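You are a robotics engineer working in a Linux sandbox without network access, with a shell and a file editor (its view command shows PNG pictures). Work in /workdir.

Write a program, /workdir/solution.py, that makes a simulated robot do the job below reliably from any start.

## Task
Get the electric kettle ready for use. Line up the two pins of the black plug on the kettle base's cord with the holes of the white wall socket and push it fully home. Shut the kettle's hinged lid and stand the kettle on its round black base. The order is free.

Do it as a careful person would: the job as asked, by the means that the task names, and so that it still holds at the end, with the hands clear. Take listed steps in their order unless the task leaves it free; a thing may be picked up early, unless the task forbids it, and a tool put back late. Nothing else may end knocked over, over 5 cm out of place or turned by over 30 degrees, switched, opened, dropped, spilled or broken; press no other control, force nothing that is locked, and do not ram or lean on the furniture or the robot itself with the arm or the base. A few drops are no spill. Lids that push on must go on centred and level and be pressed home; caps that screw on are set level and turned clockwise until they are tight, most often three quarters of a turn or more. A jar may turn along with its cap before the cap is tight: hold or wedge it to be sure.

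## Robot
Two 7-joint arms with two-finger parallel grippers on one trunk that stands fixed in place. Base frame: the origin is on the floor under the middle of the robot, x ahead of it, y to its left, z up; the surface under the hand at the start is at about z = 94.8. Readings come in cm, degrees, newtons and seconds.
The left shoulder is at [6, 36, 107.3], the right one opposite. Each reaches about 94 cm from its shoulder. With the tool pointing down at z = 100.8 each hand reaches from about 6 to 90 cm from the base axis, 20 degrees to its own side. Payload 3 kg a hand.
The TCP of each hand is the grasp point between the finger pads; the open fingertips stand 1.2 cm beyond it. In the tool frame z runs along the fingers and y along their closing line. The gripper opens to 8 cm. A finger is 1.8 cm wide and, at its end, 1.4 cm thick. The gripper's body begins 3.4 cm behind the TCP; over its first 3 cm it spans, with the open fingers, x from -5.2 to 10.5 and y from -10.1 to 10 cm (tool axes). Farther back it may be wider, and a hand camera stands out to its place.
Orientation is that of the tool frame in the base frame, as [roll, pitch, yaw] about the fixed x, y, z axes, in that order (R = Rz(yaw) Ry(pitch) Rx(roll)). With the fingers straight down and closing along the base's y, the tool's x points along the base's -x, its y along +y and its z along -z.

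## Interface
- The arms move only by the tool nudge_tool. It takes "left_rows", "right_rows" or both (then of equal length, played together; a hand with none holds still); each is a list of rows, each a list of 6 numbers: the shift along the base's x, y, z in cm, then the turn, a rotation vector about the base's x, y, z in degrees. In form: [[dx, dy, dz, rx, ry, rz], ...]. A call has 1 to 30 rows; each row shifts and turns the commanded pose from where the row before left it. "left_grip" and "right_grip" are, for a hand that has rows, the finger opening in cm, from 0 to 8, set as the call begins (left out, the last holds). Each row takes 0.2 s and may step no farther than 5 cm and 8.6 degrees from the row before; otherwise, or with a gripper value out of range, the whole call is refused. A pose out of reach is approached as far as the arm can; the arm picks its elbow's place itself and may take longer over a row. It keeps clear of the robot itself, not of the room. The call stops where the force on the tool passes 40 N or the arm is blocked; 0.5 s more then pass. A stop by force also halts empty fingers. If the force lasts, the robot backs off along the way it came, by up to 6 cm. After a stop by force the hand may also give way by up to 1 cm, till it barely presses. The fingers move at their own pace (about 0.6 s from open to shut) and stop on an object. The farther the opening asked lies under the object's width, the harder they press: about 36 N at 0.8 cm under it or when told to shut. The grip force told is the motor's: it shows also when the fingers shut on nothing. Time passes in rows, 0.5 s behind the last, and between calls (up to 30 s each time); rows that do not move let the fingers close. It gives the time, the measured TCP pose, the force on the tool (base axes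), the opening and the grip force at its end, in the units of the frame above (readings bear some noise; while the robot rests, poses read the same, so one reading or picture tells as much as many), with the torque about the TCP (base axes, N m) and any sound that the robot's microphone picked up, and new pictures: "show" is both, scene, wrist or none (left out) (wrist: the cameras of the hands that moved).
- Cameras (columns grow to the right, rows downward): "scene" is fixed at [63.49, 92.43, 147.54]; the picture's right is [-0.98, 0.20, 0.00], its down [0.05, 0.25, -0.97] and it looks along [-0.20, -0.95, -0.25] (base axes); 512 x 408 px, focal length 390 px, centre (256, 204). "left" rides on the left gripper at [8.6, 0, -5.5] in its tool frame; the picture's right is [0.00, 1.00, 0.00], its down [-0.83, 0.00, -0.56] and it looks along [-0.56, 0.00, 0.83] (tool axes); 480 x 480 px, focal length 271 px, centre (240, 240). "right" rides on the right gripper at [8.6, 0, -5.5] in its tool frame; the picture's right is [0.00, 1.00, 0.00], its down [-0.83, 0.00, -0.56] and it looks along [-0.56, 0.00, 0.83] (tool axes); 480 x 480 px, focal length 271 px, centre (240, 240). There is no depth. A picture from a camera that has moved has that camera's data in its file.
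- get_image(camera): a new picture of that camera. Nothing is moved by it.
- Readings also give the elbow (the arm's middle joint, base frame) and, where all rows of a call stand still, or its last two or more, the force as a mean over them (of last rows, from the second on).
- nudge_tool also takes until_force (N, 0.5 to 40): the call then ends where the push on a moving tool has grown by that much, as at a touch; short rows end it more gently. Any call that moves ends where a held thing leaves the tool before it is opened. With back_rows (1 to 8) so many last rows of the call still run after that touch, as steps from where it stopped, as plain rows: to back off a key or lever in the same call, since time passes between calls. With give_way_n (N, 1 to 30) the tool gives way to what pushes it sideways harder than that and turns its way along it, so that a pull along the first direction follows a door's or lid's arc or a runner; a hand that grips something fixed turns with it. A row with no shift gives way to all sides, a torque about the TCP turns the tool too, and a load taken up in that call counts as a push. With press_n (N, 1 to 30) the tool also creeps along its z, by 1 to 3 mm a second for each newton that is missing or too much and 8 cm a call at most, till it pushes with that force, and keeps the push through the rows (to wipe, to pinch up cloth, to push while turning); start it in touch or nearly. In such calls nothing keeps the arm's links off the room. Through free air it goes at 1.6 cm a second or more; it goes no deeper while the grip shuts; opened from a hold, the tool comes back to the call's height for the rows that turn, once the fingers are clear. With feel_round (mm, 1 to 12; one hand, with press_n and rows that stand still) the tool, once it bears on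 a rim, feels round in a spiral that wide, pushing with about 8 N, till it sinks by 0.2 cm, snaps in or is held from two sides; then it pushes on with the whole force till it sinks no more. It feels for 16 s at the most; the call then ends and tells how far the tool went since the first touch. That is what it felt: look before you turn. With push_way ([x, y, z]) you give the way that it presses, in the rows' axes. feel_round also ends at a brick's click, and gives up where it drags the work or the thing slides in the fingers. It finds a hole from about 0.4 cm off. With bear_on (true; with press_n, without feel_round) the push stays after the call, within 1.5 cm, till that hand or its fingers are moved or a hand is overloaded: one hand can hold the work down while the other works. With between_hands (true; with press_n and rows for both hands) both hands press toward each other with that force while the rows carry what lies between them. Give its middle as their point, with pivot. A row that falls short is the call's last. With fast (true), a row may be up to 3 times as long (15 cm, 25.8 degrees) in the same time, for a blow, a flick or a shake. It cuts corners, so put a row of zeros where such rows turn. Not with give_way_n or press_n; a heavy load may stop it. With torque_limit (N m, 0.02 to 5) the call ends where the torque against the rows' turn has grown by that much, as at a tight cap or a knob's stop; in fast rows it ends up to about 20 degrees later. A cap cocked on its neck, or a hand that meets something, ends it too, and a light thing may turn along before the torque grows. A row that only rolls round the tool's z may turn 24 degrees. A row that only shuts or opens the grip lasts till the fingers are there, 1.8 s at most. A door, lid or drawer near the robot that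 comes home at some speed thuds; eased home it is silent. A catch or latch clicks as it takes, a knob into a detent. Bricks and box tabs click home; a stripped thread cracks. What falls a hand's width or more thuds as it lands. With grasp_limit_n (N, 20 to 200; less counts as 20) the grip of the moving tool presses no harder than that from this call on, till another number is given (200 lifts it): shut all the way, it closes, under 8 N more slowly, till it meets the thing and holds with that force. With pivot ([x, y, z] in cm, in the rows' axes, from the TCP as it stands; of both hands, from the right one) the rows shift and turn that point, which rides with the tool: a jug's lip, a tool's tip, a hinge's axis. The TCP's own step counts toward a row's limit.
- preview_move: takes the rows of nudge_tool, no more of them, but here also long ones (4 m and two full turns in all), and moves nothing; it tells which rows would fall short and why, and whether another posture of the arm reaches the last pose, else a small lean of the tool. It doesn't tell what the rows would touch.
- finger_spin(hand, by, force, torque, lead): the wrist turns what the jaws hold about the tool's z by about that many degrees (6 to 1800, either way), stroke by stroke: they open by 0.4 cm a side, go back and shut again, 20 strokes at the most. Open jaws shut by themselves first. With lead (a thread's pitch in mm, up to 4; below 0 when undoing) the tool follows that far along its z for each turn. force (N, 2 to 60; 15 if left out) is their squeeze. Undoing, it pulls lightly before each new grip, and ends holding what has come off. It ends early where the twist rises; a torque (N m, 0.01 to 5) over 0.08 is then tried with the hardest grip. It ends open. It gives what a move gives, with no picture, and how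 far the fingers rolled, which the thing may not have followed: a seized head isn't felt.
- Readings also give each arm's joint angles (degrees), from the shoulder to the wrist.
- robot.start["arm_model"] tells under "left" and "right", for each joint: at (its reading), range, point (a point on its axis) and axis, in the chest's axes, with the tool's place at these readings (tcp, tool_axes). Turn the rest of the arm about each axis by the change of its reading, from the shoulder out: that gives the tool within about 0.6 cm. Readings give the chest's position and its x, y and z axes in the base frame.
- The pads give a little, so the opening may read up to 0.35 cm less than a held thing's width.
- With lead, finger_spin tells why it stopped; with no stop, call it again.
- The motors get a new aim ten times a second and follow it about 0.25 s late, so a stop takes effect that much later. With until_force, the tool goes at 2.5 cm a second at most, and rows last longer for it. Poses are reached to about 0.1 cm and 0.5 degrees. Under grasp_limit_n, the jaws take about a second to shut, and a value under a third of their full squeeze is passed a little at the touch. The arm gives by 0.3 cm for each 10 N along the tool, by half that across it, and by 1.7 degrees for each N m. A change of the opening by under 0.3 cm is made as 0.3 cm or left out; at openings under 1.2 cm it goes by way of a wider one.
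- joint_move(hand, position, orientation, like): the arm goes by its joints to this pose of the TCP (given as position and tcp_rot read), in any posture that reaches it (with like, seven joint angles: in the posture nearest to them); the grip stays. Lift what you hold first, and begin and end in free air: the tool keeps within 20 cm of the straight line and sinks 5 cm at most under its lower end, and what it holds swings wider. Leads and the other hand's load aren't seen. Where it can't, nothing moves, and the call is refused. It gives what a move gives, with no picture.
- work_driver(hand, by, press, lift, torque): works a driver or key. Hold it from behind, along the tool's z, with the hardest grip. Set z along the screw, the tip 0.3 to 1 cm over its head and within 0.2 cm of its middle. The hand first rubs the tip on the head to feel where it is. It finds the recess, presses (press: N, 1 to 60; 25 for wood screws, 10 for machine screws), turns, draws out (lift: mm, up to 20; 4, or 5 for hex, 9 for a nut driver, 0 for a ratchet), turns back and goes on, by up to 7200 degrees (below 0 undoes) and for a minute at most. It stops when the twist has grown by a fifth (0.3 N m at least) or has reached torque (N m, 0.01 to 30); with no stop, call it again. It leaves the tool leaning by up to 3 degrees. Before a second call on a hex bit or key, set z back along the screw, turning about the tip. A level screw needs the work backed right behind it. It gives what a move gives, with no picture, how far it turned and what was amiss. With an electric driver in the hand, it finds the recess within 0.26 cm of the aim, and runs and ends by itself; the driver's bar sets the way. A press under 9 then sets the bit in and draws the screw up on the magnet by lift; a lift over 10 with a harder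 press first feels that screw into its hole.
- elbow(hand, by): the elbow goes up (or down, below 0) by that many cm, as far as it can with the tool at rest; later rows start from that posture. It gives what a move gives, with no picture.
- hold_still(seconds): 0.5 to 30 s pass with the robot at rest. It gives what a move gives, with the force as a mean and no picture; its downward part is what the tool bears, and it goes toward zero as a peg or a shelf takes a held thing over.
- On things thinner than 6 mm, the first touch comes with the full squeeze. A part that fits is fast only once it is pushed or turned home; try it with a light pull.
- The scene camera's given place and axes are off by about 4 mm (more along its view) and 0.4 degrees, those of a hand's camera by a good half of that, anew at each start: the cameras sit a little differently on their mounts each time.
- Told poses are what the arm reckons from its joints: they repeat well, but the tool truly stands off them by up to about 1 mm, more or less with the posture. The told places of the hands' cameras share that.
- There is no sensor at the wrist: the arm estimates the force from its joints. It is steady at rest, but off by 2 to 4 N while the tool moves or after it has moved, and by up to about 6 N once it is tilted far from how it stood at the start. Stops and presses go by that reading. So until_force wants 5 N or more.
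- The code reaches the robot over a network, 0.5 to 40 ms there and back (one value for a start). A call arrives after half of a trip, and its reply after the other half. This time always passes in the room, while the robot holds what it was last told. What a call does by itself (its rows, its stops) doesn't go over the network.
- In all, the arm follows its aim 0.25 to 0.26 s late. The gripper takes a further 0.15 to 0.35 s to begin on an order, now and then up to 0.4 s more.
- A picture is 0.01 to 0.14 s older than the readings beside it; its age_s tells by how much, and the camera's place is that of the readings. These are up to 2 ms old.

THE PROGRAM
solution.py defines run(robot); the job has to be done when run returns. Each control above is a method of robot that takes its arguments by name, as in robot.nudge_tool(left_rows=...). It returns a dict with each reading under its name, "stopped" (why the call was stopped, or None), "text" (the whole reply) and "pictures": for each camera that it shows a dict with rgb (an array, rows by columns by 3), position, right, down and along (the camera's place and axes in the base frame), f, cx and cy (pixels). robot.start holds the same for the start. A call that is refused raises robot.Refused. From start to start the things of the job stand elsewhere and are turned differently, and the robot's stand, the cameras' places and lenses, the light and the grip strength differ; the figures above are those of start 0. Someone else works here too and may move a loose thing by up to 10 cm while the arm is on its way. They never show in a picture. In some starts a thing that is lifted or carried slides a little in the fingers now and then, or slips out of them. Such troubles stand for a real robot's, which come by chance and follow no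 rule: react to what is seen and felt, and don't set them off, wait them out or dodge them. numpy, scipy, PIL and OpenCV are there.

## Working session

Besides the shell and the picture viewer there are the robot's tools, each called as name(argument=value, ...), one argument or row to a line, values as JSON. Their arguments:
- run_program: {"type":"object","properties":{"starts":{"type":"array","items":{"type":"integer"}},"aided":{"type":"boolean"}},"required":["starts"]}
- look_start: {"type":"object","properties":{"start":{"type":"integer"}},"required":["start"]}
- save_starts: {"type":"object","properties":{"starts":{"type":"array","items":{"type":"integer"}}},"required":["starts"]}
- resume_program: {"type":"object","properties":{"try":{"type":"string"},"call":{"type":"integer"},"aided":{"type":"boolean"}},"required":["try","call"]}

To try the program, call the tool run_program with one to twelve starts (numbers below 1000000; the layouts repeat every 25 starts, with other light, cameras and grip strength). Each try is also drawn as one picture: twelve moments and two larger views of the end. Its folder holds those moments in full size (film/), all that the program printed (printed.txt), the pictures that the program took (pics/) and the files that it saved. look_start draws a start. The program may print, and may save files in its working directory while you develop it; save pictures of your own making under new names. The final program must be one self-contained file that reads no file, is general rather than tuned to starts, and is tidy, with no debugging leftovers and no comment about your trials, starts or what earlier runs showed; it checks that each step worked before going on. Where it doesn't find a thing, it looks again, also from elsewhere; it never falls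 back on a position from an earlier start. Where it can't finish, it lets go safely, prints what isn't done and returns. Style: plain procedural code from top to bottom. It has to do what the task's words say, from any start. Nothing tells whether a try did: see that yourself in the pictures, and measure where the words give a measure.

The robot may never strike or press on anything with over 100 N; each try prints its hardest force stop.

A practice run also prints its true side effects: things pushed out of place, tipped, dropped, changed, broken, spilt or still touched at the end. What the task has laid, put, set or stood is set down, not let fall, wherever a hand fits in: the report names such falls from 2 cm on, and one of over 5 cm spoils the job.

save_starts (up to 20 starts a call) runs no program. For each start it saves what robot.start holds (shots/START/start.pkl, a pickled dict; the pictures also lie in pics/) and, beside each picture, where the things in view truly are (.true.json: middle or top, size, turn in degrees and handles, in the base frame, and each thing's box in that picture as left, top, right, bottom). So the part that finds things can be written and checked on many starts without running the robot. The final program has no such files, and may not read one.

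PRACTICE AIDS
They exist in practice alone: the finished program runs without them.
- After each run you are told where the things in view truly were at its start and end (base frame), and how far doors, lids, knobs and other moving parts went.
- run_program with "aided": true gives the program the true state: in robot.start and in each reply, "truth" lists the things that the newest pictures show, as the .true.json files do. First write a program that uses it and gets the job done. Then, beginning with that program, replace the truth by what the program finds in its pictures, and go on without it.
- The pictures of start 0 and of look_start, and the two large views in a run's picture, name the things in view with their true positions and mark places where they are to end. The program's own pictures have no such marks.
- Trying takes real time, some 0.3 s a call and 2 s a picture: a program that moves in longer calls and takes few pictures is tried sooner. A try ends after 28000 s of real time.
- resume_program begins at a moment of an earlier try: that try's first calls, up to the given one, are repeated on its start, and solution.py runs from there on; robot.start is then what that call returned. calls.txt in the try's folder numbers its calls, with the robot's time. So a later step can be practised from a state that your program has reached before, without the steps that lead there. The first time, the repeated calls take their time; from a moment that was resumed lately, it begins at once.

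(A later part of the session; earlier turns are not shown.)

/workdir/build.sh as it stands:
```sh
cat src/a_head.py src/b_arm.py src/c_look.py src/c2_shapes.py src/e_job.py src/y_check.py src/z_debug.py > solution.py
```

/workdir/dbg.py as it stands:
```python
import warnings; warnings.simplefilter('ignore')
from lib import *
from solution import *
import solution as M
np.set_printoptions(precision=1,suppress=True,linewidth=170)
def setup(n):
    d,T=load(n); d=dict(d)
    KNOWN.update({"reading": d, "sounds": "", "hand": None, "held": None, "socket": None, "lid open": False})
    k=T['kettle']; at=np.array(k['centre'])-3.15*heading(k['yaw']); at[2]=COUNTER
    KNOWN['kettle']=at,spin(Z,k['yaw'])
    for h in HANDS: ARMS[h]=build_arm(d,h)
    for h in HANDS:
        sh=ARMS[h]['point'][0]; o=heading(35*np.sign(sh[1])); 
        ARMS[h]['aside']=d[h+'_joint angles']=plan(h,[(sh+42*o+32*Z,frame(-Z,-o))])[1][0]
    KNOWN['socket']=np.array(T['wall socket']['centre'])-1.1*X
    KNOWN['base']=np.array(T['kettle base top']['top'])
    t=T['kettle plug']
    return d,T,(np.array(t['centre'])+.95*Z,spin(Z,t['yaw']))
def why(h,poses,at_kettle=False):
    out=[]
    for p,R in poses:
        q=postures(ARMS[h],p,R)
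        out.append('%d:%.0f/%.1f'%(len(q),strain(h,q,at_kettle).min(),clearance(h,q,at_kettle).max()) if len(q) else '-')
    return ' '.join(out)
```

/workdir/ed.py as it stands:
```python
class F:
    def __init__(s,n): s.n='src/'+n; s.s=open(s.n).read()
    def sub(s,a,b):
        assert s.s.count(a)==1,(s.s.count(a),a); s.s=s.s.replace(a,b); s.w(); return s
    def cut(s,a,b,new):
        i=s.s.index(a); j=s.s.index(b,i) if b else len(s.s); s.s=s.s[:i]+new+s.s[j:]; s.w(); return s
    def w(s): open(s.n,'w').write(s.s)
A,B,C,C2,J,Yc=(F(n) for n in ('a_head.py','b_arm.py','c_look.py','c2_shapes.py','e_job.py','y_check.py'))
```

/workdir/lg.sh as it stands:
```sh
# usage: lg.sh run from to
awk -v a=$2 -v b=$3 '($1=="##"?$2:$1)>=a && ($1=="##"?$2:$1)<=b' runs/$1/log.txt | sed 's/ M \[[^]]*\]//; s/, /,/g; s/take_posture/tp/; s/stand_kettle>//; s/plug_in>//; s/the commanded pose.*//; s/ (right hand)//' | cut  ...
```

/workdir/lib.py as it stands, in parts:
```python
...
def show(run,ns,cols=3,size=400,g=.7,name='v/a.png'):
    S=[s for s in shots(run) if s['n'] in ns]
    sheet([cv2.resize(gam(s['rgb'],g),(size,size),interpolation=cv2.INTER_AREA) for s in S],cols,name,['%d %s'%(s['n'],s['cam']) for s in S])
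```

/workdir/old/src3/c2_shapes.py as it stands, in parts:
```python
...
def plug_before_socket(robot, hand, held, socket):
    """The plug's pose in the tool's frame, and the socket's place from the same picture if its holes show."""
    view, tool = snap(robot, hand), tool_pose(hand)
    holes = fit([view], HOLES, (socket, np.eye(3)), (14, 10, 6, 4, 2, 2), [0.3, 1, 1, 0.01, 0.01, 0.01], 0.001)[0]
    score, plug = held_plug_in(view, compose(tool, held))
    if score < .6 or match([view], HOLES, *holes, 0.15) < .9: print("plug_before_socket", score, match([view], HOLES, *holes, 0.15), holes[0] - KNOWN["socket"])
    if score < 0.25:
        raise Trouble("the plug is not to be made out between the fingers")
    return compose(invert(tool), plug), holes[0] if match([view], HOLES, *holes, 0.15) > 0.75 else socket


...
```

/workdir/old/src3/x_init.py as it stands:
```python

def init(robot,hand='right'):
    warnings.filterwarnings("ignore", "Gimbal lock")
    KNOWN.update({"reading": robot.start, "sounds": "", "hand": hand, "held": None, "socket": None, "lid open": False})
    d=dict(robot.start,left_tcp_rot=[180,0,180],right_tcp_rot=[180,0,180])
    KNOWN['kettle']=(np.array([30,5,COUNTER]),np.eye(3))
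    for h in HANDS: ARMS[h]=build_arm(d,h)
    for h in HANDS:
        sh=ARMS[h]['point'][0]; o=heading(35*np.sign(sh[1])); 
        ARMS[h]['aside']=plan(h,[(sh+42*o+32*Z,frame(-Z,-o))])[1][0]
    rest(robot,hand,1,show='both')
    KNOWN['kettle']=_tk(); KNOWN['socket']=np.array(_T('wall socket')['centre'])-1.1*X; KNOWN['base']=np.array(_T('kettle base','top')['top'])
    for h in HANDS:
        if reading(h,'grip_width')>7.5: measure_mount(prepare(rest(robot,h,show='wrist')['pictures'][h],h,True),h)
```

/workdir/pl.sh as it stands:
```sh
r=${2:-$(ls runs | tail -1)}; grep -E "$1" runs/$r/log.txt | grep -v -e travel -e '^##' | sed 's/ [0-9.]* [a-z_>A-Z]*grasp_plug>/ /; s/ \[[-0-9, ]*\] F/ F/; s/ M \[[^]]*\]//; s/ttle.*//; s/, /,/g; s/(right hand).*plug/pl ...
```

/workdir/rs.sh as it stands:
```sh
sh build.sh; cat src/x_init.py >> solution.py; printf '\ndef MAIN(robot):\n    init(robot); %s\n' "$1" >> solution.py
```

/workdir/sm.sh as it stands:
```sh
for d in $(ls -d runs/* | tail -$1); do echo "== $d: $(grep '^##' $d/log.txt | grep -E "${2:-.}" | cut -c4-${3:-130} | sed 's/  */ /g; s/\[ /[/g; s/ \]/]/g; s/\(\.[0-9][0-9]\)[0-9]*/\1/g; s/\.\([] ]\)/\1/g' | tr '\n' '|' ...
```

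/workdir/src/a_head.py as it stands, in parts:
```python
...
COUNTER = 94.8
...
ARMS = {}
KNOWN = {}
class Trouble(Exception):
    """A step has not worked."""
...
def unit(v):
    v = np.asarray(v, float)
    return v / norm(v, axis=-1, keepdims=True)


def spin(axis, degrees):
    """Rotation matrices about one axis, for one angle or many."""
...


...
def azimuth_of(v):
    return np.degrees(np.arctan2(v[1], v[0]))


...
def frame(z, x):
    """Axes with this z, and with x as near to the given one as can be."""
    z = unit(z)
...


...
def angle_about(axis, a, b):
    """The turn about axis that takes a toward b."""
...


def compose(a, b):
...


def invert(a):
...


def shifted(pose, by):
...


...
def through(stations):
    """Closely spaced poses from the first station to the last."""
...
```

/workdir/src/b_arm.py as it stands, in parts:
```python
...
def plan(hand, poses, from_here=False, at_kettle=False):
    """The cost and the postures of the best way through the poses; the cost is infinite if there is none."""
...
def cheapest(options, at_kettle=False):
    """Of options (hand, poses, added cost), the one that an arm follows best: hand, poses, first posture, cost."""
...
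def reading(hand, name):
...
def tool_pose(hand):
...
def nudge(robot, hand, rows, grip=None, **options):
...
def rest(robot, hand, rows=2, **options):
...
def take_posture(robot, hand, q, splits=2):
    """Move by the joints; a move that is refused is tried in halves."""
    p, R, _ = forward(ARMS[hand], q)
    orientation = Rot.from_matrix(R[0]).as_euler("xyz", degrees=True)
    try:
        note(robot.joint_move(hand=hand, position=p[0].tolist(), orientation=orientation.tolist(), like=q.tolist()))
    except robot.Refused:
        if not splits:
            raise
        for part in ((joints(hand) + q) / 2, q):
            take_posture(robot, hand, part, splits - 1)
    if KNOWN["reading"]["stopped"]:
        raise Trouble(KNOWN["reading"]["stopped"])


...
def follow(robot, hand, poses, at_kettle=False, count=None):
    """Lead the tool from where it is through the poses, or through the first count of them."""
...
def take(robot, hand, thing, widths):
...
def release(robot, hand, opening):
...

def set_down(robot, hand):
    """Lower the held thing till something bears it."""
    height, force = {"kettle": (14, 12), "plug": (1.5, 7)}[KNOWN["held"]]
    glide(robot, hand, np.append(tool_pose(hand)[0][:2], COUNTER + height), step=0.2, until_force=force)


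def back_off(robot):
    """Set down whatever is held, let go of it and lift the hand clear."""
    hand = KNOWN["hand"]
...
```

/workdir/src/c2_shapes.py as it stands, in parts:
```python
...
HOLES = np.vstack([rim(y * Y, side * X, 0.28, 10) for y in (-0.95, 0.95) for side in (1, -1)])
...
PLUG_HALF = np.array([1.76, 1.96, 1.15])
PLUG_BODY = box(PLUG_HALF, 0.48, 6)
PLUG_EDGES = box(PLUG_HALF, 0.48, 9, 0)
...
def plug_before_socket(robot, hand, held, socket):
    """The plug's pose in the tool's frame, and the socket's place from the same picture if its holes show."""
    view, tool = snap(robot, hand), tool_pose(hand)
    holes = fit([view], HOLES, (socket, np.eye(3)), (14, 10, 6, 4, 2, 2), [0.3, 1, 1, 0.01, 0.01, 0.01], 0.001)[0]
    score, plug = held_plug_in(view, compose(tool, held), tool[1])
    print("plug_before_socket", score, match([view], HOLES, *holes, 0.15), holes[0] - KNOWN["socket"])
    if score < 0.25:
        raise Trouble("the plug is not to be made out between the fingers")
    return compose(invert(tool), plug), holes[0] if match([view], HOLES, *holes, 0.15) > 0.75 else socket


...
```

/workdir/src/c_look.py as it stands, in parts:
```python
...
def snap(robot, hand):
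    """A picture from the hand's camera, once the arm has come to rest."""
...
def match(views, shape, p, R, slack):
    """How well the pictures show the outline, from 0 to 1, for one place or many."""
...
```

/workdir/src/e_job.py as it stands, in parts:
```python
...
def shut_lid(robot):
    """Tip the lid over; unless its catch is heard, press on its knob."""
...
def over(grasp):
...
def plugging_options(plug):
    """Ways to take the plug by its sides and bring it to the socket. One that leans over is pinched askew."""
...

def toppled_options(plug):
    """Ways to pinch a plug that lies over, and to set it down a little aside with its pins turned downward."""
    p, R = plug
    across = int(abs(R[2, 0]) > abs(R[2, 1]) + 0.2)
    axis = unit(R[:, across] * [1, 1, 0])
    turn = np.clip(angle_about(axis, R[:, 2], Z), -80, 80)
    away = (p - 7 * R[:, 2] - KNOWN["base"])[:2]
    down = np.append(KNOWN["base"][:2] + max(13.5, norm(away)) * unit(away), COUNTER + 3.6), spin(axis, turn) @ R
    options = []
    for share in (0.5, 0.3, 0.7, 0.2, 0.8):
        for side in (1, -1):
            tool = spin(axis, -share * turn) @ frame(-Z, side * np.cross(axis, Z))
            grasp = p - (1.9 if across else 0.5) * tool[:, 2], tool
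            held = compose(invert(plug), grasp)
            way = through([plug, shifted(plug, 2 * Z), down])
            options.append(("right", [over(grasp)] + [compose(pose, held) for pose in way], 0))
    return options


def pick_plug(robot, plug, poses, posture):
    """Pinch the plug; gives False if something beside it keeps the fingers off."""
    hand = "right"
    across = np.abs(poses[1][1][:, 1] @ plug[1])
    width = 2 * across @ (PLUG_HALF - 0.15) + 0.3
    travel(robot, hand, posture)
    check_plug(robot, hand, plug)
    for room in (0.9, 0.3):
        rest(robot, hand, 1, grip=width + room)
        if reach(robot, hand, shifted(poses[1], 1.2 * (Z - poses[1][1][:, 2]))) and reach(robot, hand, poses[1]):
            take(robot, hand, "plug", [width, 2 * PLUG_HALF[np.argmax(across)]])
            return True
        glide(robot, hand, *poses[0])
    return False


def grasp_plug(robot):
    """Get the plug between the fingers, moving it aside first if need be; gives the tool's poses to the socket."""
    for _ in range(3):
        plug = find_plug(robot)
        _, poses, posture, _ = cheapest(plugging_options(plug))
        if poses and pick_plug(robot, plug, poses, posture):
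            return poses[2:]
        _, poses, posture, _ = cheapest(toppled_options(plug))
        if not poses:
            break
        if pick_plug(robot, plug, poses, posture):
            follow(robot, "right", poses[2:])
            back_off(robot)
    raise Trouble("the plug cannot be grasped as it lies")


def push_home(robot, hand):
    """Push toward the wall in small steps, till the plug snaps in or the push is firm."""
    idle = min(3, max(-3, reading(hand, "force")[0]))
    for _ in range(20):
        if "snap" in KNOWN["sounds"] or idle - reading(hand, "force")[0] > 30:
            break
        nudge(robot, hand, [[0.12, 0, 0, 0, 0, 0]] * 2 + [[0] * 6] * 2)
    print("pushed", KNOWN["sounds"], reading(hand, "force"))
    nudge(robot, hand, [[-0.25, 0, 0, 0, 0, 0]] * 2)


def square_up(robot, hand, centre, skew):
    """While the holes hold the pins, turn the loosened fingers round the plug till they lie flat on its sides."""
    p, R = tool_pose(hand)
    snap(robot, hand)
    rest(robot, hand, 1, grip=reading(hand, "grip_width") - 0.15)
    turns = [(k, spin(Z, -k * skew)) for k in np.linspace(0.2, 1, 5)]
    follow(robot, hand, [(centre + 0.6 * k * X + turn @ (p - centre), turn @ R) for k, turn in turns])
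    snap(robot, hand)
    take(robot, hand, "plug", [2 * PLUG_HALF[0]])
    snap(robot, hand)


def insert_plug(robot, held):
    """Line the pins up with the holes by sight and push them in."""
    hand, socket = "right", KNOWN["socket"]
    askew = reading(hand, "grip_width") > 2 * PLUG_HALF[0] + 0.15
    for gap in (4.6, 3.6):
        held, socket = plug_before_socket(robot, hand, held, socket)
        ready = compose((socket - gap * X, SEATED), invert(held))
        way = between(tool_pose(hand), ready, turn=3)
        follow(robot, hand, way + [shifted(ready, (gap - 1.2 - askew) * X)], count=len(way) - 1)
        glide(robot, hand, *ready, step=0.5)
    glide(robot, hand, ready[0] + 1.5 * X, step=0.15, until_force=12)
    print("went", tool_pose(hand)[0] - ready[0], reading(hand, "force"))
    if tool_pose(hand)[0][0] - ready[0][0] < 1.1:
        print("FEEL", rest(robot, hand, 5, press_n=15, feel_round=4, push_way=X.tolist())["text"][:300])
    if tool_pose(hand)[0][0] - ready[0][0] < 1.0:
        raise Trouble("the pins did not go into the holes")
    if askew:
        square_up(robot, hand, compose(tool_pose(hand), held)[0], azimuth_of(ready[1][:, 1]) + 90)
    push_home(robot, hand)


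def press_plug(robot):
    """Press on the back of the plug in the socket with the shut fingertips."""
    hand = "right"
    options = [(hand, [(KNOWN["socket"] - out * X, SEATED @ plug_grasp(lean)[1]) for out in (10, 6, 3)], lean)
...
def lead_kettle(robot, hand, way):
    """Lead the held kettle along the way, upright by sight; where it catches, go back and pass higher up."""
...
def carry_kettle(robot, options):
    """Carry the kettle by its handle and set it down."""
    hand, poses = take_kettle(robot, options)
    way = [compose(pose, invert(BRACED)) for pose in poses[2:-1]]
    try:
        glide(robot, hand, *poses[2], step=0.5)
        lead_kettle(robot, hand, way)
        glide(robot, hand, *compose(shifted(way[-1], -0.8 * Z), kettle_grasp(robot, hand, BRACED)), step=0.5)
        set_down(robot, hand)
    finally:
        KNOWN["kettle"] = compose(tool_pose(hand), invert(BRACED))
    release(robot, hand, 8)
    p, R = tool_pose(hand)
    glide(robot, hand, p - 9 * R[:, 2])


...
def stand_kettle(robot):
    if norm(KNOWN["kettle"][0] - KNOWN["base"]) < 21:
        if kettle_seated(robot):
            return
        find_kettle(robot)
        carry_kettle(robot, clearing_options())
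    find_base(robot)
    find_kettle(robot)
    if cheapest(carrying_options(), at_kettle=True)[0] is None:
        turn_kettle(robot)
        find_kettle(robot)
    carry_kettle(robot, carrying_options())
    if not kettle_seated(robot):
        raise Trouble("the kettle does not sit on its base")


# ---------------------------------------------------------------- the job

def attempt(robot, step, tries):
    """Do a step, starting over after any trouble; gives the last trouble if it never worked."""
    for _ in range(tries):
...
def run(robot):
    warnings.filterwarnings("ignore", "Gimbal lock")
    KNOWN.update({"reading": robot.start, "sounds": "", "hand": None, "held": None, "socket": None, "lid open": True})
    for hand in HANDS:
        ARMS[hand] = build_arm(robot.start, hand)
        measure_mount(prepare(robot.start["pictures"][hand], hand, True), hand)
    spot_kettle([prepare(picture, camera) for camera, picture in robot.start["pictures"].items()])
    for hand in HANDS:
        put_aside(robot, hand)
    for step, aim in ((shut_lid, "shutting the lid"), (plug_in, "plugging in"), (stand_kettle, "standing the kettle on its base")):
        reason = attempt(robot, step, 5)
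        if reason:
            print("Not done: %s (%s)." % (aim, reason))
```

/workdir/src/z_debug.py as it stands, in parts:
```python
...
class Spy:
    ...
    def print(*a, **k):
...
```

```bash
cd /workdir; sh lg.sh 019_start19 57 60 330; grep -A14 Traceback runs/019_start19/log.txt | tail -3 | cut -c1-250; tail -3 runs/019_start19/log.txt | cut -c1-300;  python -c "
from lib import *
show('019_start19',[50,53],2,400)"
```

```text
57 302.6 MAIN>fetch_plug>insert_plug>square_up>follow>tp r [96.21,-26.53,103.42] [-6,58,19,63,-11,0,-186] F [-4.6,1.3,-1.3] w 3.99  stopped: the held thing left the tool; 
58 304.3 MAIN>fetch_plug>glide r [94.25,-26.53,103.36] [-7,54,18,72,-11,-4,-184] F [-2.9,0.9,0.0] w 3.99   plug[95.7,-26.4,103.7]/-93.0/87 ttle[36.0,10.3,104.6]/115.0/0
59 305.4 MAIN>fetch_plug>follow>tp r [94.06,-26.67,103.37] [-11,54,24,72,-14,-3,-188] F [-3.0,1.8,-0.1] w 3.99   plug[95.5,-26.5,103.7]/-90.0/87 ttle[36.0,10.3,104.6]/115.0/0
60 306.4 MAIN>fetch_plug>follow>tp r [93.77,-26.71,103.43] [-16,55,31,73,-16,-1,-193] F [-2.3,1.2,-0.7] w 3.99   plug[95.3,-26.5,103.7]/-87.0/86 ttle[36.0,10.3,104.6]/115.0/0
    ~~~~~~~~~^^^^^^^^^^^^^^^^^^^^^^^^^^^^^^^^^^^^^^^^^^^^^^^^^^^^^^^^^^^^^^^^^^^^^^^^^^^^^^^^^
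  File "solution.py", line 982, in square_up
    follow(robot, hand, [(centre + 0.6 * k * X + turn @ (p - centre), turn @ R) for k, turn in turns])
    raise Trouble(KNOWN["reading"]["stopped"])
<run_path>.Trouble: stopped (right hand): the held thing left the tool; the commanded pose is now the measured one
```

View /workdir/v/a.png

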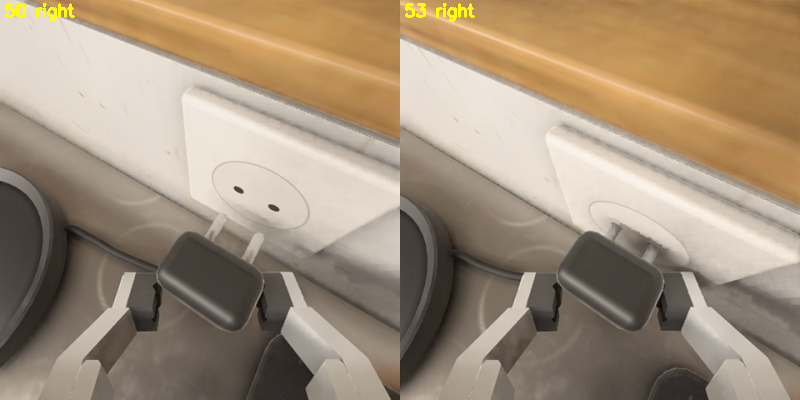

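```bash
cd /workdir; cat > /tmp/e.py <<'EOF'
from ed import *
B.sub('''    if KNOWN["reading"]["stopped"]:
        raise Trouble(KNOWN["reading"]["stopped"])
''','''    stopped = KNOWN["reading"]["stopped"]
    if stopped and "held thing" not in stopped:
        raise Trouble(stopped)
''')
J.cut('def square_up(','def insert_plug','''def square_up(robot, hand, centre, skew):
    """While the holes hold the pins, turn the loosened fingers round the plug till they lie flat on its sides."""
    p, R = tool_pose(hand)
    for opening, shares in ((reading(hand, "grip_width") - 0.15, (0.2, 0.4, 0.6)), (3.65, (0.7, 0.85, 1))):
        rest(robot, hand, 1, grip=opening)
        turns = [(centre + 0.7 * k * X, spin(Z, -k * skew)) for k in shares]
        follow(robot, hand, [compose(turn, (p - centre, R)) for turn in turns])
    take(robot, hand, "plug", [2 * PLUG_HALF[0]])
    snap(robot, hand)


''')
EOF
PYTHONPATH=. python /tmp/e.py; sh rs.sh "fetch_plug(robot); print(plug_gap(robot))"
```

```text
(no output)
```

resume_program(
  try="010_start19",
  call=46,
  aided=true,
)

```text
start 19: the program ran to its end; ended at 285 s after 123 calls; force stops 0; side effects: none; picture: runs/020_start19/film.png
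truly, at the start (base frame, cm): kettle plug middle [78.0, -28.1, 96.8], turned 43.0 degrees; wall socket middle [100.2, -26.5, 103.6], turned -90.0 degrees; kettle lid middle [35.0, 12.3, 120.4], turned to 81.8 degrees (shut 0.0, open 82.0); kettle middle [36.0, 10.3, 104.6], turned 115.0 degrees; kettle base top [85.1, -10.6, 96.5], turned -94.0 degrees; kettle switch middle [43.7, 16.6, 97.0], turned to 0.0 degrees (shut 0.0, open 14.0)
truly, at the end (base frame, cm): kettle plug middle [98.2, -26.5, 103.6], turned -91.0 degrees; wall socket middle [100.2, -26.5, 103.6], turned -90.0 degrees; kettle lid middle [37.1, 7.8, 114.7], turned to -0.0 degrees (shut 0.0, open 82.0); kettle middle [36.0, 10.3, 104.6], turned 115.0 degrees; kettle base top [85.8, -9.0, 96.5], turned -78.0 degrees; kettle base cord middle [96.2, -21.9, 97.0]; teacup middle [107.0, -19.5, 113.1], turned -50.0 degrees; teacup middle [107.0, -32.0, 113.1], turned -40.0 degrees; kettle base middle [85.8, -9.0, 95.9], turned -78.0 degrees; kitchen scale middle [85.0, -40.0, 95.7], turned -90.0 degrees; teacup middle [107.0, -7.0, 113.1], turned -60.0 degrees; tumbler middle [118.0, -25.0, 114.6], turned -90.0 degrees; kitchen scale tare button middle [76.4, -45.5, 96.7], slid to -0.0 (shut 0.0, open 0.2); tumbler middle [118.0, -15.5, 114.6], turned -90.0 degrees; dish cloth middle [63.2, -32.2, 94.9], its own corners [[52.8, -21.3, 95.1], [52.2, -42.0, 94.9], [73.1, -42.7, 94.9], [73.6, -22.0, 94.9]], 100% lying open; tumbler middle [118.0, -6.0, 114.6], turned -90.0 degrees
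truly, parts that move: kettle lid turns from 0 (shut) to 82 (open) degrees: 81.8 at the start, -0 to 81.8 on the way, -0 at the end; kettle switch turns from 0 (shut) to 14 (open) degrees: 0 at the start, 0 to 0 on the way, 0 at the end; kitchen scale tare button slides from 0 (shut) to 2 (open) mm: -0 at the start, -0 to -0 on the way, -0 at the end
```

```bash
cd /workdir; sh sm.sh 1 . 200; sh pl.sh 'pick_plug|insert|back_off' | sed 's/ [0-9.]* MAIN>fetch_plug>insert_plug>/ /' | head -60
```

```text
== runs/020_start19: 20 plug total [0.94 0.68] up [0.8 0.23 0.55]|20 E plug 0.94 [-0.2 -0.7 -0.5] [21 -53 9] 58|64 plug total [1.01 0.7] up [0.79 0.22 0.57]|64 E plug 1.01 [-0.3 -0.7 -0.4] [20 -51 10] 57|93 plug_before_socket 0.68 0.99 [0.04 0.05 -0.15]|93 E inhand [0 -0 -0] [0 -2 -2] 90|95 plug_before_socket 0.70 0.99 [0.03 0.03 -0.15]|95 E inhand [0 0 0] [1 -0 -0] 88|97 went [1.16 0.01 0.03] [-4.9 2.7 -1.6]|112 pushed [-32.6 0.5 -1.2]|123 plug_gap 0.90 [0.42 -0.08 -0.05] [-0.04 1.46 -0.82]|123 0.41|
22 pick_plug>check_plug>snap r [77.02,-29.15,101.29] F [-1.2,3.2,-0.2] w 7.99   plug[78.0,-28.1,96.8]/43.0/58 
23 pick_plug r [77.02,-29.15,101.29] F [-1.2,3.2,-0.2] w 5.02   plug[78.0,-28.1,96.8]/43.0/58 
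24 pick_plug>reach>glide r [77.24,-29.38,100.27] F [-1.4,3.2,0.8] w 5.02   plug[78.0,-28.1,96.8]/43.0/58 
25 pick_plug>reach>glide r [77.46,-29.44,99.46] F [-2.2,1.6,1.8] w 5.02  stopped in row 4 plug[78.0,-28.1,96.8]/43.0/58 
26 pick_plug>glide r [77.04,-29.11,101.19] F [-1.2,3.0,-1.1] w 5.02   plug[78.0,-28.1,96.8]/43.0/58 
27 pick_plug r [77.04,-29.12,101.2] F [-1.3,2.8,-0.9] w 4.39   plug[78.0,-28.1,96.8]/43.0/58 
28 pick_plug>reach>glide r [77.27,-29.39,100.32] F [-1.7,3.8,1.9] w 4.39   plug[78.0,-28.1,96.8]/43.0/58 
29 pick_plug>reach>glide r [77.6,-29.18,99.18] F [-2.7,3.2,2.6] w 4.39  stopped in row 5 plug[78.0,-28.1,96.8]/42.0/58 
30 pick_plug>glide r [76.98,-29.25,101.24] F [-1.6,1.8,0.2] w 4.39   plug[78.0,-28.1,96.8]/42.0/58 
33 pick_plug>check_plug>snap r [76.39,-29.94,101.76] F [-1.5,4.4,-0.2] w 4.39   plug[78.0,-28.1,96.8]/42.0/58 
34 pick_plug r [76.39,-29.94,101.76] F [-1.5,4.4,-0.1] w 5.61   plug[78.0,-28.1,96.8]/42.0/58 
35 pick_plug>reach>glide r [76.65,-30.68,100.66] F [-2.2,3.4,2.2] w 5.61   plug[78.0,-28.1,96.8]/42.0/58 
36 pick_plug>reach>glide r [77.22,-29.92,98.62] F [-3.2,2.5,0.3] w 5.61   plug[78.0,-28.1,96.8]/42.0/58 
37 pick_plug>take r [77.22,-29.99,98.65] F [-3.7,2.1,0.2] w 3.99   plug[78.0,-28.1,96.7]/56.0/63 
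43 back_off>set_down>glide r [80.02,-22.98,99.77] F [-1.1,-0.8,3.7] w 3.96  stopped in row 6 plug[79.7,-23.3,97.0]/58.0/8 
44 back_off>release r [80.02,-22.96,99.79] F [-0.6,0.2,3.4] w 5.18   plug[80.4,-23.9,96.8]/32.0/57 
45 back_off>glide r [80.24,-22.33,104.56] F [-2.2,3.1,0.8] w 5.18   plug[80.5,-23.9,96.8]/32.0/57 
67 pick_plug>check_plug>snap r [79.31,-25.01,101.31] F [-1.9,1.9,2.0] w 7.99   plug[80.5,-23.9,96.8]/32.0/57 
68 pick_plug r [79.31,-25.01,101.31] F [-1.8,2.0,1.9] w 4.98   plug[80.5,-23.9,96.8]/32.0/57 
69 pick_plug>reach>glide r [79.6,-25.07,100.43] F [-1.7,2.6,2.8] w 4.98   plug[80.5,-23.9,96.8]/32.0/57 
70 pick_plug>reach>glide r [80.11,-25.05,98.05] F [-2.9,2.2,3.8] w 4.98   plug[80.5,-23.9,96.8]/32.0/57 
71 pick_plug>take r [80.11,-25.05,98.06] F [-2.9,2.0,3.8] w 4.22   plug[80.5,-23.9,96.8]/32.0/57 
93 plug_before_socket>snap r [93.34,-26.93,103.6] F [-3.5,4.4,-2.4] w 4.22   plug[95.0,-26.5,103.7]/-92.0/90 
94 glide r [93.73,-26.88,103.6] F [-2.4,2.0,-3.3] w 4.22   plug[95.4,-26.4,103.7]/-90.0/88 
95 plug_before_socket>snap r [93.73,-26.94,103.57] F [-2.4,2.3,-3.3] w 4.22   plug[95.4,-26.5,103.6]/-90.0/88 
96 glide r [94.82,-26.98,103.5] F [-4.1,2.8,-2.7] w 4.22   plug[96.4,-26.5,103.6]/-90.0/88 
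97 glide r [95.94,-26.95,103.57] F [-4.9,2.7,-1.6] w 4.22  stopped in row 10 plug[97.6,-26.5,103.7]/-90.0/88 
98 square_up r [95.92,-26.97,103.57] F [-4.5,2.0,-1.5] w 4.26   plug[97.5,-26.5,103.7]/-90.0/88 
99 square_up>follow>take_posture r [95.91,-26.61,103.59] F [-6.5,2.5,0.1] w 4.29   plug[97.6,-26.3,103.7]/-96.0/89 
100 square_up>follow>take_posture r [95.96,-26.44,103.56] F [-11.7,5.2,-0.1] w 4.26   plug[97.5,-26.3,103.6]/-97.0/8
101 square_up>follow>take_posture r [96.12,-26.44,103.53] F [-8.0,4.9,-0.4] w 4.12   plug[97.6,-26.4,103.7]/-94.0/88
102 square_up r [96.12,-26.47,103.55] F [-6.3,4.5,-0.2] w 4.06   plug[97.6,-26.4,103.7]/-94.0/88 
103 square_up>follow>take_posture r [96.1,-26.31,103.54] F [-8.8,4.5,-0.4] w 4.03   plug[97.6,-26.3,103.7]/-96.0/88 
104 square_up>follow>take_posture r [96.02,-26.18,103.52] F [-16.7,4.4,-1.6] w 3.96   plug[97.6,-26.3,103.7]/-98.0/8
105 square_up>follow>take_posture r [96.39,-26.47,103.62] F [-1.0,3.0,-1.1] w 3.63  stopped plug[97.8,-26.5,103.7]/-
106 square_up>take r [96.39,-26.47,103.62] F [-1.3,3.2,-1.0] w 3.56   plug[97.8,-26.5,103.7]/-91.0/87 
107 square_up>snap r [96.39,-26.47,103.62] F [-1.3,3.1,-1.0] w 3.56   plug[97.8,-26.5,103.7]/-91.0/87 
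108 push_home r [96.4,-26.47,103.62] F [-9.0,2.9,-0.9] w 3.56   plug[97.8,-26.5,103.7]/-91.0/87 
109 push_home r [96.66,-26.48,103.61] F [-9.4,3.6,-0.3] w 3.56   plug[98.0,-26.5,103.7]/-91.0/87 
110 push_home r [96.76,-26.47,103.6] F [-16.2,2.7,-0.4] w 3.56   plug[98.2,-26.5,103.7]/-91.0/87 
111 push_home r [96.78,-26.47,103.6] F [-23.5,0.8,-0.7] w 3.56   plug[98.2,-26.5,103.7]/-91.0/88 
112 push_home r [96.87,-26.47,103.6] F [-32.6,0.5,-1.2] w 3.56   plug[98.2,-26.5,103.7]/-91.0/88 
113 push_home r [96.87,-26.47,103.6] F [-11.1,3.0,-0.4] w 3.56   plug[98.2,-26.5,103.7]/-91.0/88 
```

```bash
cd /workdir; grep -E '^(10[5-9]|11[0-6]) ' runs/020_start19/log.txt | sed 's/MAIN>fetch_plug>//; s/insert_plug>//; s/ttle.*//; s/, /,/g' | cut -c1-220; grep -h push_home runs/015_start2[04]/log.txt | sed 's/plug_in>fetch_plug>//; s/insert_plug>//; s/ttle.*//; s/, /,/g' | cut -c1-220; python -c "
from lib import *
show('020_start19',[107,118,119,120,121,122,123],4,300)"
```

```text
105 256.8 square_up>follow>take_posture r [96.39,-26.47,103.62] [14,57,-13,61,3,5,-170] F [-1.0,3.0,-1.1] M [-0.27,-0.2,-0.22] w 3.63  stopped (right hand): the held thing left the tool; the commanded pose is now the mea
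106 258.4 square_up>take r [96.39,-26.47,103.62] [14,57,-13,61,3,5,-170] F [-1.3,3.2,-1.0] M [-0.27,-0.21,-0.26] w 3.56   plug[97.8,-26.5,103.7]/-91.0/87 
107 259.4 square_up>snap r [96.39,-26.47,103.62] [14,57,-13,61,3,5,-170] F [-1.3,3.1,-1.0] M [-0.27,-0.22,-0.21] w 3.56   plug[97.8,-26.5,103.7]/-91.0/87 
108 260.7 push_home r [96.4,-26.47,103.62] [14,57,-13,61,3,5,-170] F [-9.0,2.9,-0.9] M [-0.27,-0.22,-0.24] w 3.56   plug[97.8,-26.5,103.7]/-91.0/87 
109 262.0 push_home r [96.66,-26.48,103.61] [13,58,-12,60,3,6,-170] F [-9.4,3.6,-0.3] M [-0.34,-0.28,-0.27] w 3.56   plug[98.0,-26.5,103.7]/-91.0/87 
110 263.4 push_home r [96.76,-26.47,103.6] [13,58,-12,59,2,6,-170] F [-16.2,2.7,-0.4] M [-0.29,-0.36,-0.35] w 3.56   plug[98.2,-26.5,103.7]/-91.0/87 
111 264.7 push_home r [96.78,-26.47,103.6] [13,59,-12,59,2,6,-170] F [-23.5,0.8,-0.7] M [-0.31,-0.45,-0.32] w 3.56   plug[98.2,-26.5,103.7]/-91.0/88 
112 266.0 push_home r [96.87,-26.47,103.6] [13,59,-13,58,2,6,-169] F [-32.6,0.5,-1.2] M [-0.3,-0.49,-0.39] w 3.56   plug[98.2,-26.5,103.7]/-91.0/88 
113 266.9 push_home r [96.87,-26.47,103.6] [13,59,-13,58,2,6,-169] F [-11.1,3.0,-0.4] M [-0.32,-0.46,-0.55] w 3.56   plug[98.2,-26.5,103.7]/-91.0/88 
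114 268.8 release r [96.87,-26.48,103.62] [13,58,-13,59,2,6,-169] F [-2.8,3.0,0.4] M [-0.33,-0.24,-0.29] w 7.95   plug[98.2,-26.5,103.6]/-91.0/89 
115 270.3 glide r [91.08,-26.43,104.55] [18,44,-15,83,0,-4,-167] F [-0.7,1.4,-0.1] M [-0.09,-0.14,-0.1] w 7.95   plug[98.2,-26.5,103.6]/-91.0/89 
116 273.3 MAIN>plug_gap>look>travel>take_posture r [91.98,-21.44,110.05] [34,48,-36,73,-5,15,-106] F [-3.2,1.7,1.2] M [-0.16,-0.17,-0.11] w 7.95   plug[98.2,-26.5,103.6]/-91.0/89 
98 168.6 push_home r [91.7,-31.44,103.43] [-24,54,37,68,-146,13,-62] F [-6.5,0.9,-0.4] M [-0.27,-0.12,0.29] w 3.58   plug[93.1,-31.5,103.6]/-91.0/91 
99 169.9 push_home r [91.85,-31.45,103.44] [-24,54,37,67,-146,12,-62] F [-10.9,1.3,0.1] M [-0.27,-0.08,0.26] w 3.58   plug[93.2,-31.5,103.6]/-91.0/91 
100 171.2 push_home r [91.92,-31.46,103.44] [-24,54,37,67,-146,12,-62] F [-16.0,0.2,0.5] M [-0.23,-0.07,0.23] w 3.58   plug[93.3,-31.5,103.6]/-91.0/91 
101 172.6 push_home r [92.02,-31.46,103.46] [-24,54,36,66,-145,12,-63] F [-21.3,-0.6,0.2] M [-0.2,-0.14,0.23] w 3.58   plug[93.4,-31.5,103.6]/-90.0/90 
102 173.9 push_home r [92.36,-31.43,103.45] [-23,55,36,65,-144,11,-64] F [-17.3,-0.4,-1.1] M [-0.17,-0.06,0.22] w 3.58 snap  plug[93.8,-31.5,103.6]/-90.0/90 
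103 174.8 push_home r [92.36,-31.43,103.45] [-23,55,36,65,-144,12,-64] F [-1.2,2.3,-0.8] M [-0.16,-0.04,0.21] w 3.58   plug[93.8,-31.5,103.6]/-90.0/91 
145 268.9 push_home r [91.68,-21.65,104.37] [-12,51,27,69,-89,14,-107] F [-10.1,-0.1,-0.6] M [-0.27,0.0,0.18] w 3.58   plug[92.9,-21.6,103.5]/-88.0/93 
146 270.2 push_home r [91.75,-21.65,104.4] [-12,51,27,69,-88,14,-108] F [-16.6,-0.5,-0.9] M [-0.29,0.15,0.06] w 3.58   plug[93.0,-21.6,103.5]/-88.0/93 
147 271.5 push_home r [91.86,-21.63,104.42] [-12,51,28,69,-88,14,-109] F [-21.5,-2.6,-1.8] M [-0.21,0.25,0.12] w 3.58   plug[93.1,-21.6,103.5]/-88.0/92 
148 272.9 push_home r [91.94,-21.63,104.42] [-12,52,28,68,-87,14,-110] F [-25.3,-2.6,0.1] M [-0.26,0.28,0.15] w 3.58   plug[93.2,-21.6,103.5]/-88.0/92 
149 274.2 push_home r [92.12,-21.6,104.47] [-12,52,28,68,-87,14,-110] F [-27.2,-3.4,-0.2] M [-0.22,0.2,0.12] w 3.58   plug[93.4,-21.6,103.6]/-88.0/91 
150 275.5 push_home r [92.52,-21.63,104.48] [-12,53,28,66,-86,15,-111] F [-23.2,-3.6,-0.8] M [-0.18,0.19,0.13] w 3.58 snap  plug[93.7,-21.5,103.6]/-88.0/91 
151 276.4 push_home r [92.52,-21.63,104.47] [-11,53,28,67,-87,14,-110] F [-3.3,-0.1,0.5] M [-0.28,0.15,0.26] w 3.58   plug[93.7,-21.5,103.6]/-88.0/91 
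```

View /workdir/v/a.png

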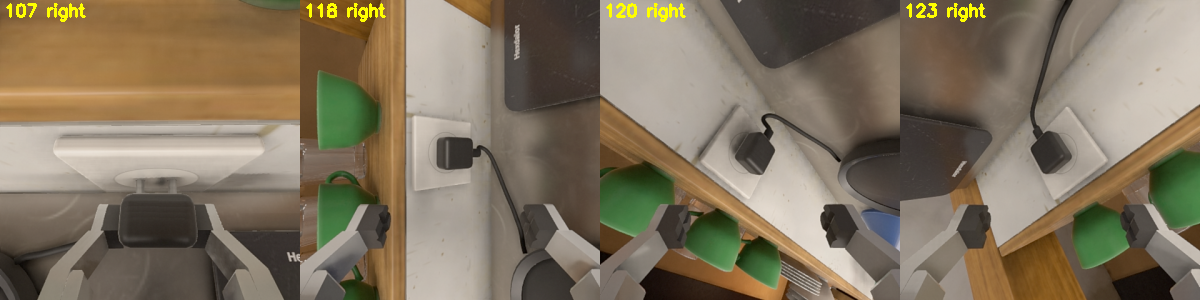

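```bash
cd /workdir; cat > /tmp/e.py <<'EOF'
from ed import *
J.sub('''    take(robot, hand, "plug", [2 * PLUG_HALF[0]])
    snap(robot, hand)
''','''    take(robot, hand, "plug", [PLUG_WIDTH])
''')
J.sub('''azimuth_of(ready[1][:, 1]) + 90)
    push_home(robot, hand)
''','''azimuth_of(ready[1][:, 1]) + 90)
    push_home(robot, hand)
    if "snap" not in KNOWN["sounds"] and tool_pose(hand)[0][0] - ready[0][0] > 1.6:
        release(robot, hand, PLUG_WIDTH + 0.6)
        take(robot, hand, "plug", [PLUG_WIDTH])
        push_home(robot, hand)
''')
J.sub('2 * PLUG_HALF[0] + 0.15','PLUG_WIDTH + 0.2')
C2.sub('2 * PLUG_HALF[0] + 0.15','PLUG_WIDTH + 0.2')
C2.sub('PLUG_BODY = box','PLUG_WIDTH = 2 * PLUG_HALF[0]\nPLUG_BODY = box')
EOF
PYTHONPATH=. python /tmp/e.py; sh rs.sh "plug_in(robot)"
```

```text
(no output)
```

resume_program(
  try="020_start19",
  call=169,
  aided=true,
)

```text
start 19: the program ran to its end; ended at 350 s after 42 calls; force stops 0; side effects: none; picture: runs/021_start19/film.png
truly, at the start (base frame, cm): kettle plug middle [78.0, -28.1, 96.8], turned 43.0 degrees; wall socket middle [100.2, -26.5, 103.6], turned -90.0 degrees; kettle lid middle [35.0, 12.3, 120.4], turned to 81.8 degrees (shut 0.0, open 82.0); kettle middle [36.0, 10.3, 104.6], turned 115.0 degrees; kettle base top [85.1, -10.6, 96.5], turned -94.0 degrees; kettle switch middle [43.7, 16.6, 97.0], turned to 0.0 degrees (shut 0.0, open 14.0)
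truly, at the end (base frame, cm): kettle plug middle [98.8, -26.5, 103.6], turned -91.0 degrees; wall socket middle [100.2, -26.5, 103.6], turned -90.0 degrees; kettle middle [36.0, 10.3, 104.6], turned 115.0 degrees; kettle base top [85.9, -9.2, 96.5], turned -78.0 degrees; kettle base cord middle [96.5, -22.0, 97.0]; teacup middle [107.0, -19.5, 113.1], turned -50.0 degrees; teacup middle [107.0, -32.0, 113.1], turned -40.0 degrees; kettle base middle [85.9, -9.2, 95.9], turned -78.0 degrees; kitchen scale middle [85.0, -40.0, 95.7], turned -90.0 degrees; teacup middle [107.0, -7.0, 113.1], turned -60.0 degrees; tumbler middle [118.0, -25.0, 114.6], turned -90.0 degrees; kitchen scale tare button middle [76.4, -45.5, 96.7], slid to -0.0 (shut 0.0, open 0.2); tumbler middle [118.0, -15.5, 114.6], turned -90.0 degrees; dish cloth middle [63.2, -32.2, 94.9], its own corners [[52.8, -21.3, 95.1], [52.2, -42.0, 94.9], [73.1, -42.7, 94.9], [73.6, -22.0, 94.9]], 100% lying open; tumbler middle [118.0, -6.0, 114.6], turned -90.0 degrees; funnel middle [90.0, 8.0, 101.0], turned -90.0 degrees
truly, parts that move: kettle lid turns from 0 (shut) to 82 (open) degrees: 81.8 at the start, -0 to 81.8 on the way, -0 at the end; kettle switch turns from 0 (shut) to 14 (open) degrees: 0 at the start, 0 to 0 on the way, 0 at the end; kitchen scale tare button slides from 0 (shut) to 2 (open) mm: -0 at the start, -0 to -0 on the way, -0 at the end
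```

```bash
cd /workdir; sh sm.sh 1 . 200; sh pl.sh 'press_plug' | sed 's/ [0-9.]* MAIN>plug_in>/ /' | head -60
```

```text
== runs/021_start19: 9 plug_gap 0.91 [0.44 -0.11 -0.02] [-0.37 1.59 -1.54]|15 plug_gap 0.91 [0.47 -0.1 -0.04] [-0.37 1.67 -1.65]|32 pushed snap [-24.5 0.6 0.7]|42 plug_gap 0.92 [-0.14 -0.07 -0.06] [0 1.44 -0.92]|
20 press_plug r [89.1,-26.49,103.62] F [-1.3,0.0,0.1] w 0.0   plug[98.2,-26.5,103.6]/-91.0/89 
21 press_plug>glide r [93.05,-26.46,103.6] F [-3.1,0.6,1.6] w 0.0   plug[98.2,-26.5,103.6]/-91.0/89 
22 press_plug>push_home r [93.29,-26.53,103.59] F [-3.6,1.6,1.5] w 0.0   plug[98.2,-26.5,103.6]/-91.0/89 
23 press_plug>push_home r [93.5,-26.44,103.6] F [-3.3,1.3,2.3] w 0.0   plug[98.2,-26.5,103.6]/-91.0/89 
24 press_plug>push_home r [93.77,-26.5,103.6] F [-3.6,1.7,1.8] w 0.0   plug[98.2,-26.5,103.6]/-91.0/89 
25 press_plug>push_home r [94.03,-26.52,103.58] F [-4.0,3.3,1.2] w 0.0   plug[98.2,-26.5,103.6]/-91.0/89 
26 press_plug>push_home r [94.23,-26.52,103.57] F [-3.3,3.4,1.4] w 0.0   plug[98.2,-26.5,103.6]/-91.0/89 
27 press_plug>push_home r [94.55,-26.46,103.54] F [-2.5,3.2,1.1] w 0.0   plug[98.2,-26.5,103.6]/-91.0/89 
28 press_plug>push_home r [94.7,-26.49,103.62] F [-2.6,3.0,1.0] w 0.0   plug[98.2,-26.5,103.6]/-91.0/89 
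29 press_plug>push_home r [94.73,-26.48,103.63] F [-15.4,1.6,0.8] w 0.0   plug[98.2,-26.5,103.6]/-91.0/88 
30 press_plug>push_home r [94.82,-26.46,103.63] F [-22.4,0.9,1.2] w 0.0   plug[98.3,-26.5,103.6]/-91.0/89 
31 press_plug>push_home r [94.91,-26.46,103.63] F [-28.9,0.1,0.3] w 0.0   plug[98.4,-26.5,103.6]/-91.0/89 
32 press_plug>push_home r [95.31,-26.47,103.61] F [-24.5,0.6,0.7] w 0.0 snap  plug[98.8,-26.5,103.6]/-91.0/89 
33 press_plug>push_home r [95.19,-26.49,103.59] F [-3.3,3.2,1.5] w 0.0   plug[98.8,-26.5,103.6]/-91.0/89 
34 press_plug>glide r [89.15,-26.57,103.59] F [-2.4,2.5,-0.8] w 0.0   plug[98.8,-26.5,103.6]/-91.0/89 
35 press_plug r [89.07,-26.48,103.61] F [-3.1,1.7,-0.2] w 7.99   plug[98.8,-26.5,103.6]/-91.0/89 
```

```bash
cd /workdir; cat > /tmp/e.py <<'EOF'
from ed import *
J.cut('    idle = min(3, max(-3','    print("pushed"','''    for _ in range(25):
        push = -reading(hand, "force")[0]
        if "snap" in KNOWN["sounds"] or push > 34:
            break
        nudge(robot, hand, [[0.12, 0, 0, 0, 0, 0]] * (2 if push < 24 else 1) + [[0] * 6] * 2)
''')
EOF
PYTHONPATH=. python /tmp/e.py; sh build.sh; cat > t8.py <<'EOF'
from dbg import *
import sys,time
from multiprocessing import Pool
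def f(a):
    n,xy,roll=a
    d,T,plug=setup(n); s=''
    for yaw in range(-180,180,20):
        pl=(np.append(xy,97.3 if roll else 97.9),spin(Z,yaw)@spin(X,10 if roll else 0)@spin(Y,roll))
        o=plugging_options(pl); s+='#' if any(plan('right',x[1])[1] is not None for x in o[::2]+o[1::2]) else '.'
    return '%s %s %3d %s'%(n,xy,roll,s)
t=time.time()
print('yaw -180..160')
for s in Pool(2).imap(f,[(n,xy,r) for n,xy in ((8,(78,-21)),(8,(86,-21)),(8,(68,-2)),(8,(66,-20)),(16,(80,-8))) for r in (-57,0,57)]): print(s)
print(time.time()-t)
EOF
OMP_NUM_THREADS=1 python t8.py
```

```text
yaw -180..160
8 (78, -21) -57 .....#############
8 (78, -21)   0 ##################
8 (78, -21)  57 ########...#######
8 (86, -21) -57 ........########..
8 (86, -21)   0 #..........#######
8 (86, -21)  57 ######.......#####
8 (68, -2) -57 ##...####.########
8 (68, -2)   0 ##################
8 (68, -2)  57 ##########.#######
8 (66, -20) -57 ##################
8 (66, -20)   0 ##################
8 (66, -20)  57 ##################
16 (80, -8) -57 .......##.#######.
16 (80, -8)   0 ####.....#########
16 (80, -8)  57 ######.......#####
27.37315797805786
```

```bash
cd /workdir; cat > /tmp/e.py <<'EOF'
from ed import *
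J.cut('def toppled_options(','def pick_plug','''def shifting_options(plug, hemmed_in):
    """Ways to pinch the plug as it lies and to set it down, pins downward, where it is easier to grasp."""
    p, R = plug
    by_ends = int(abs(R[2, 0]) + (0.3 if hemmed_in else -0.2) > abs(R[2, 1]))
    axis, nearer = unit(R[:, by_ends] * [1, 1, 0]), unit(ARMS["right"]["point"][0] - p)
    turn = np.clip(angle_about(axis, R[:, 2], Z), -80, 80)
    twist = 0 if hemmed_in else np.clip(angle_about(Z, R[:, 2] + 0.2 * R[:, 1], nearer), -50, 50)
    away = (p + (-6 * R[:, 2] if hemmed_in else 5 * nearer) - KNOWN["base"])[:2]
    place = np.append(KNOWN["base"][:2] + max(14, norm(away)) * unit(away), COUNTER + 3.6)
    way = through([plug, shifted(plug, 2 * Z), (place, spin(Z, twist) @ spin(axis, turn) @ R)])
    options = []
    for lean in (0, 15, -15, 30, -30):
        for side in (1, -1):
            tool = spin(axis, lean - turn / 2) @ frame(-Z, side * np.cross(axis, Z))
            grasp = p - (1.9 if by_ends else 0.5) * tool[:, 2], tool
            held = compose(invert(plug), grasp)
            options.append(("right", [over(grasp)] + [compose(pose, held) for pose in way], abs(lean)))
    return options


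''')
J.sub('cheapest(toppled_options(plug))','cheapest(shifting_options(plug, hemmed_in=bool(poses)))')
EOF
PYTHONPATH=. python /tmp/e.py; sh build.sh; cat > t8.py <<'EOF'
from dbg import *
import sys,time
from multiprocessing import Pool
def ok(pl):
    o=plugging_options(pl); return any(plan('right',x[1])[1] is not None for x in o[::2]+o[1::2])
def f(a):
    n,xy,roll=a
    d,T,plug=setup(n); s=''
    for yaw in range(-180,180,20):
        tilt=spin(X,10 if roll else 0)@spin(Y,roll)
        pl=(np.append(xy,97.3 if roll else 97.9),spin(Z,yaw)@tilt)
        for k in range(3):
            if ok(pl): s+=str(k); break
            r=cheapest(shifting_options(pl,False))[1]
            if not r: s+='x'; break
            q=compose(r[-1],invert(compose(invert(pl),r[1]))); pl=(np.append(q[0][:2],pl[0][2]),spin(Z,azimuth_of(q[1][:,0]))@tilt)
        else: s+='.'
    return '%s %s %3d %s'%(n,xy,roll,s)
for s in Pool(2).imap(f,[(n,xy,r) for n,xy in ((8,(78,-21)),(8,(86,-21)),(8,(68,-2)),(2,(93,-26)),(16,(80,-8))) for r in (-57,0,57)]): print(s)
EOF
OMP_NUM_THREADS=1 python t8.py
```

```text
8 (78, -21) -57 1x1110000000000000
8 (78, -21)   0 000000000000000000
8 (78, -21)  57 0000000011x0000000
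8 (86, -21) -57 xxxxxx1100000000xx
8 (86, -21)   0 0x1111111xx0000000
8 (86, -21)  57 000000xxxxxxx00000
8 (68, -2) -57 001110000100000000
8 (68, -2)   0 000000000000000000
8 (68, -2)  57 000000000010000000
2 (93, -26) -57 xxxxxxxxxx0000xxxx
2 (93, -26)   0 xxxxx2xxxxxx0000xx
2 (93, -26)  57 00xxxxxxxxxxxxx000
16 (80, -8) -57 11xxxx100100000001
16 (80, -8)   0 000011111000000000
16 (80, -8)  57 000000xx11xxx00000
```

```bash
cd /workdir; cat > /tmp/e.py <<'EOF'
from ed import *
J.sub('(0, 15, -15, 30, -30)','(0, 15, -15, 30, -30, 50, -50)')
J.sub('''        set_down(robot, hand)
    finally:
''','''        set_down(robot, hand)
    except Trouble:
        if KNOWN["held"]:
            nearest = np.argmin([norm(p - tool_pose(hand)[0]) for p, _ in poses[2:-1]])
            lead_kettle(robot, hand, way[max(nearest - 1, 0)::-1])
        raise
    finally:
''')
J.sub('"""Carry the kettle by its handle and set it down."""','"""Carry the kettle by its handle and set it down; if it does not get there, take it back."""')
J.sub('''        raise Trouble("the kettle does not sit on its base")
''','''        raise Trouble("the kettle does not sit on its base")


def keep_lid_shut(robot):
    if KNOWN["lid open"]:
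        shut_lid(robot)
''')
J.sub('''    for step, aim in ((shut_lid, "shutting the lid"), (plug_in, "plugging in"), (stand_kettle, "standing the kettle on its base")):
''','''    for step, aim in ((shut_lid, "shutting the lid"), (plug_in, "plugging in"),
                      (stand_kettle, "standing the kettle on its base"), (keep_lid_shut, "keeping the lid shut")):
''')
C2.sub('    print("plug_before_socket", score,','    if score < .6 or match([view], HOLES, *holes, 0.15) < .9: print("plug_before_socket", score,')
EOF
PYTHONPATH=. python /tmp/e.py; sh build.sh
```

```text
(no output)
```

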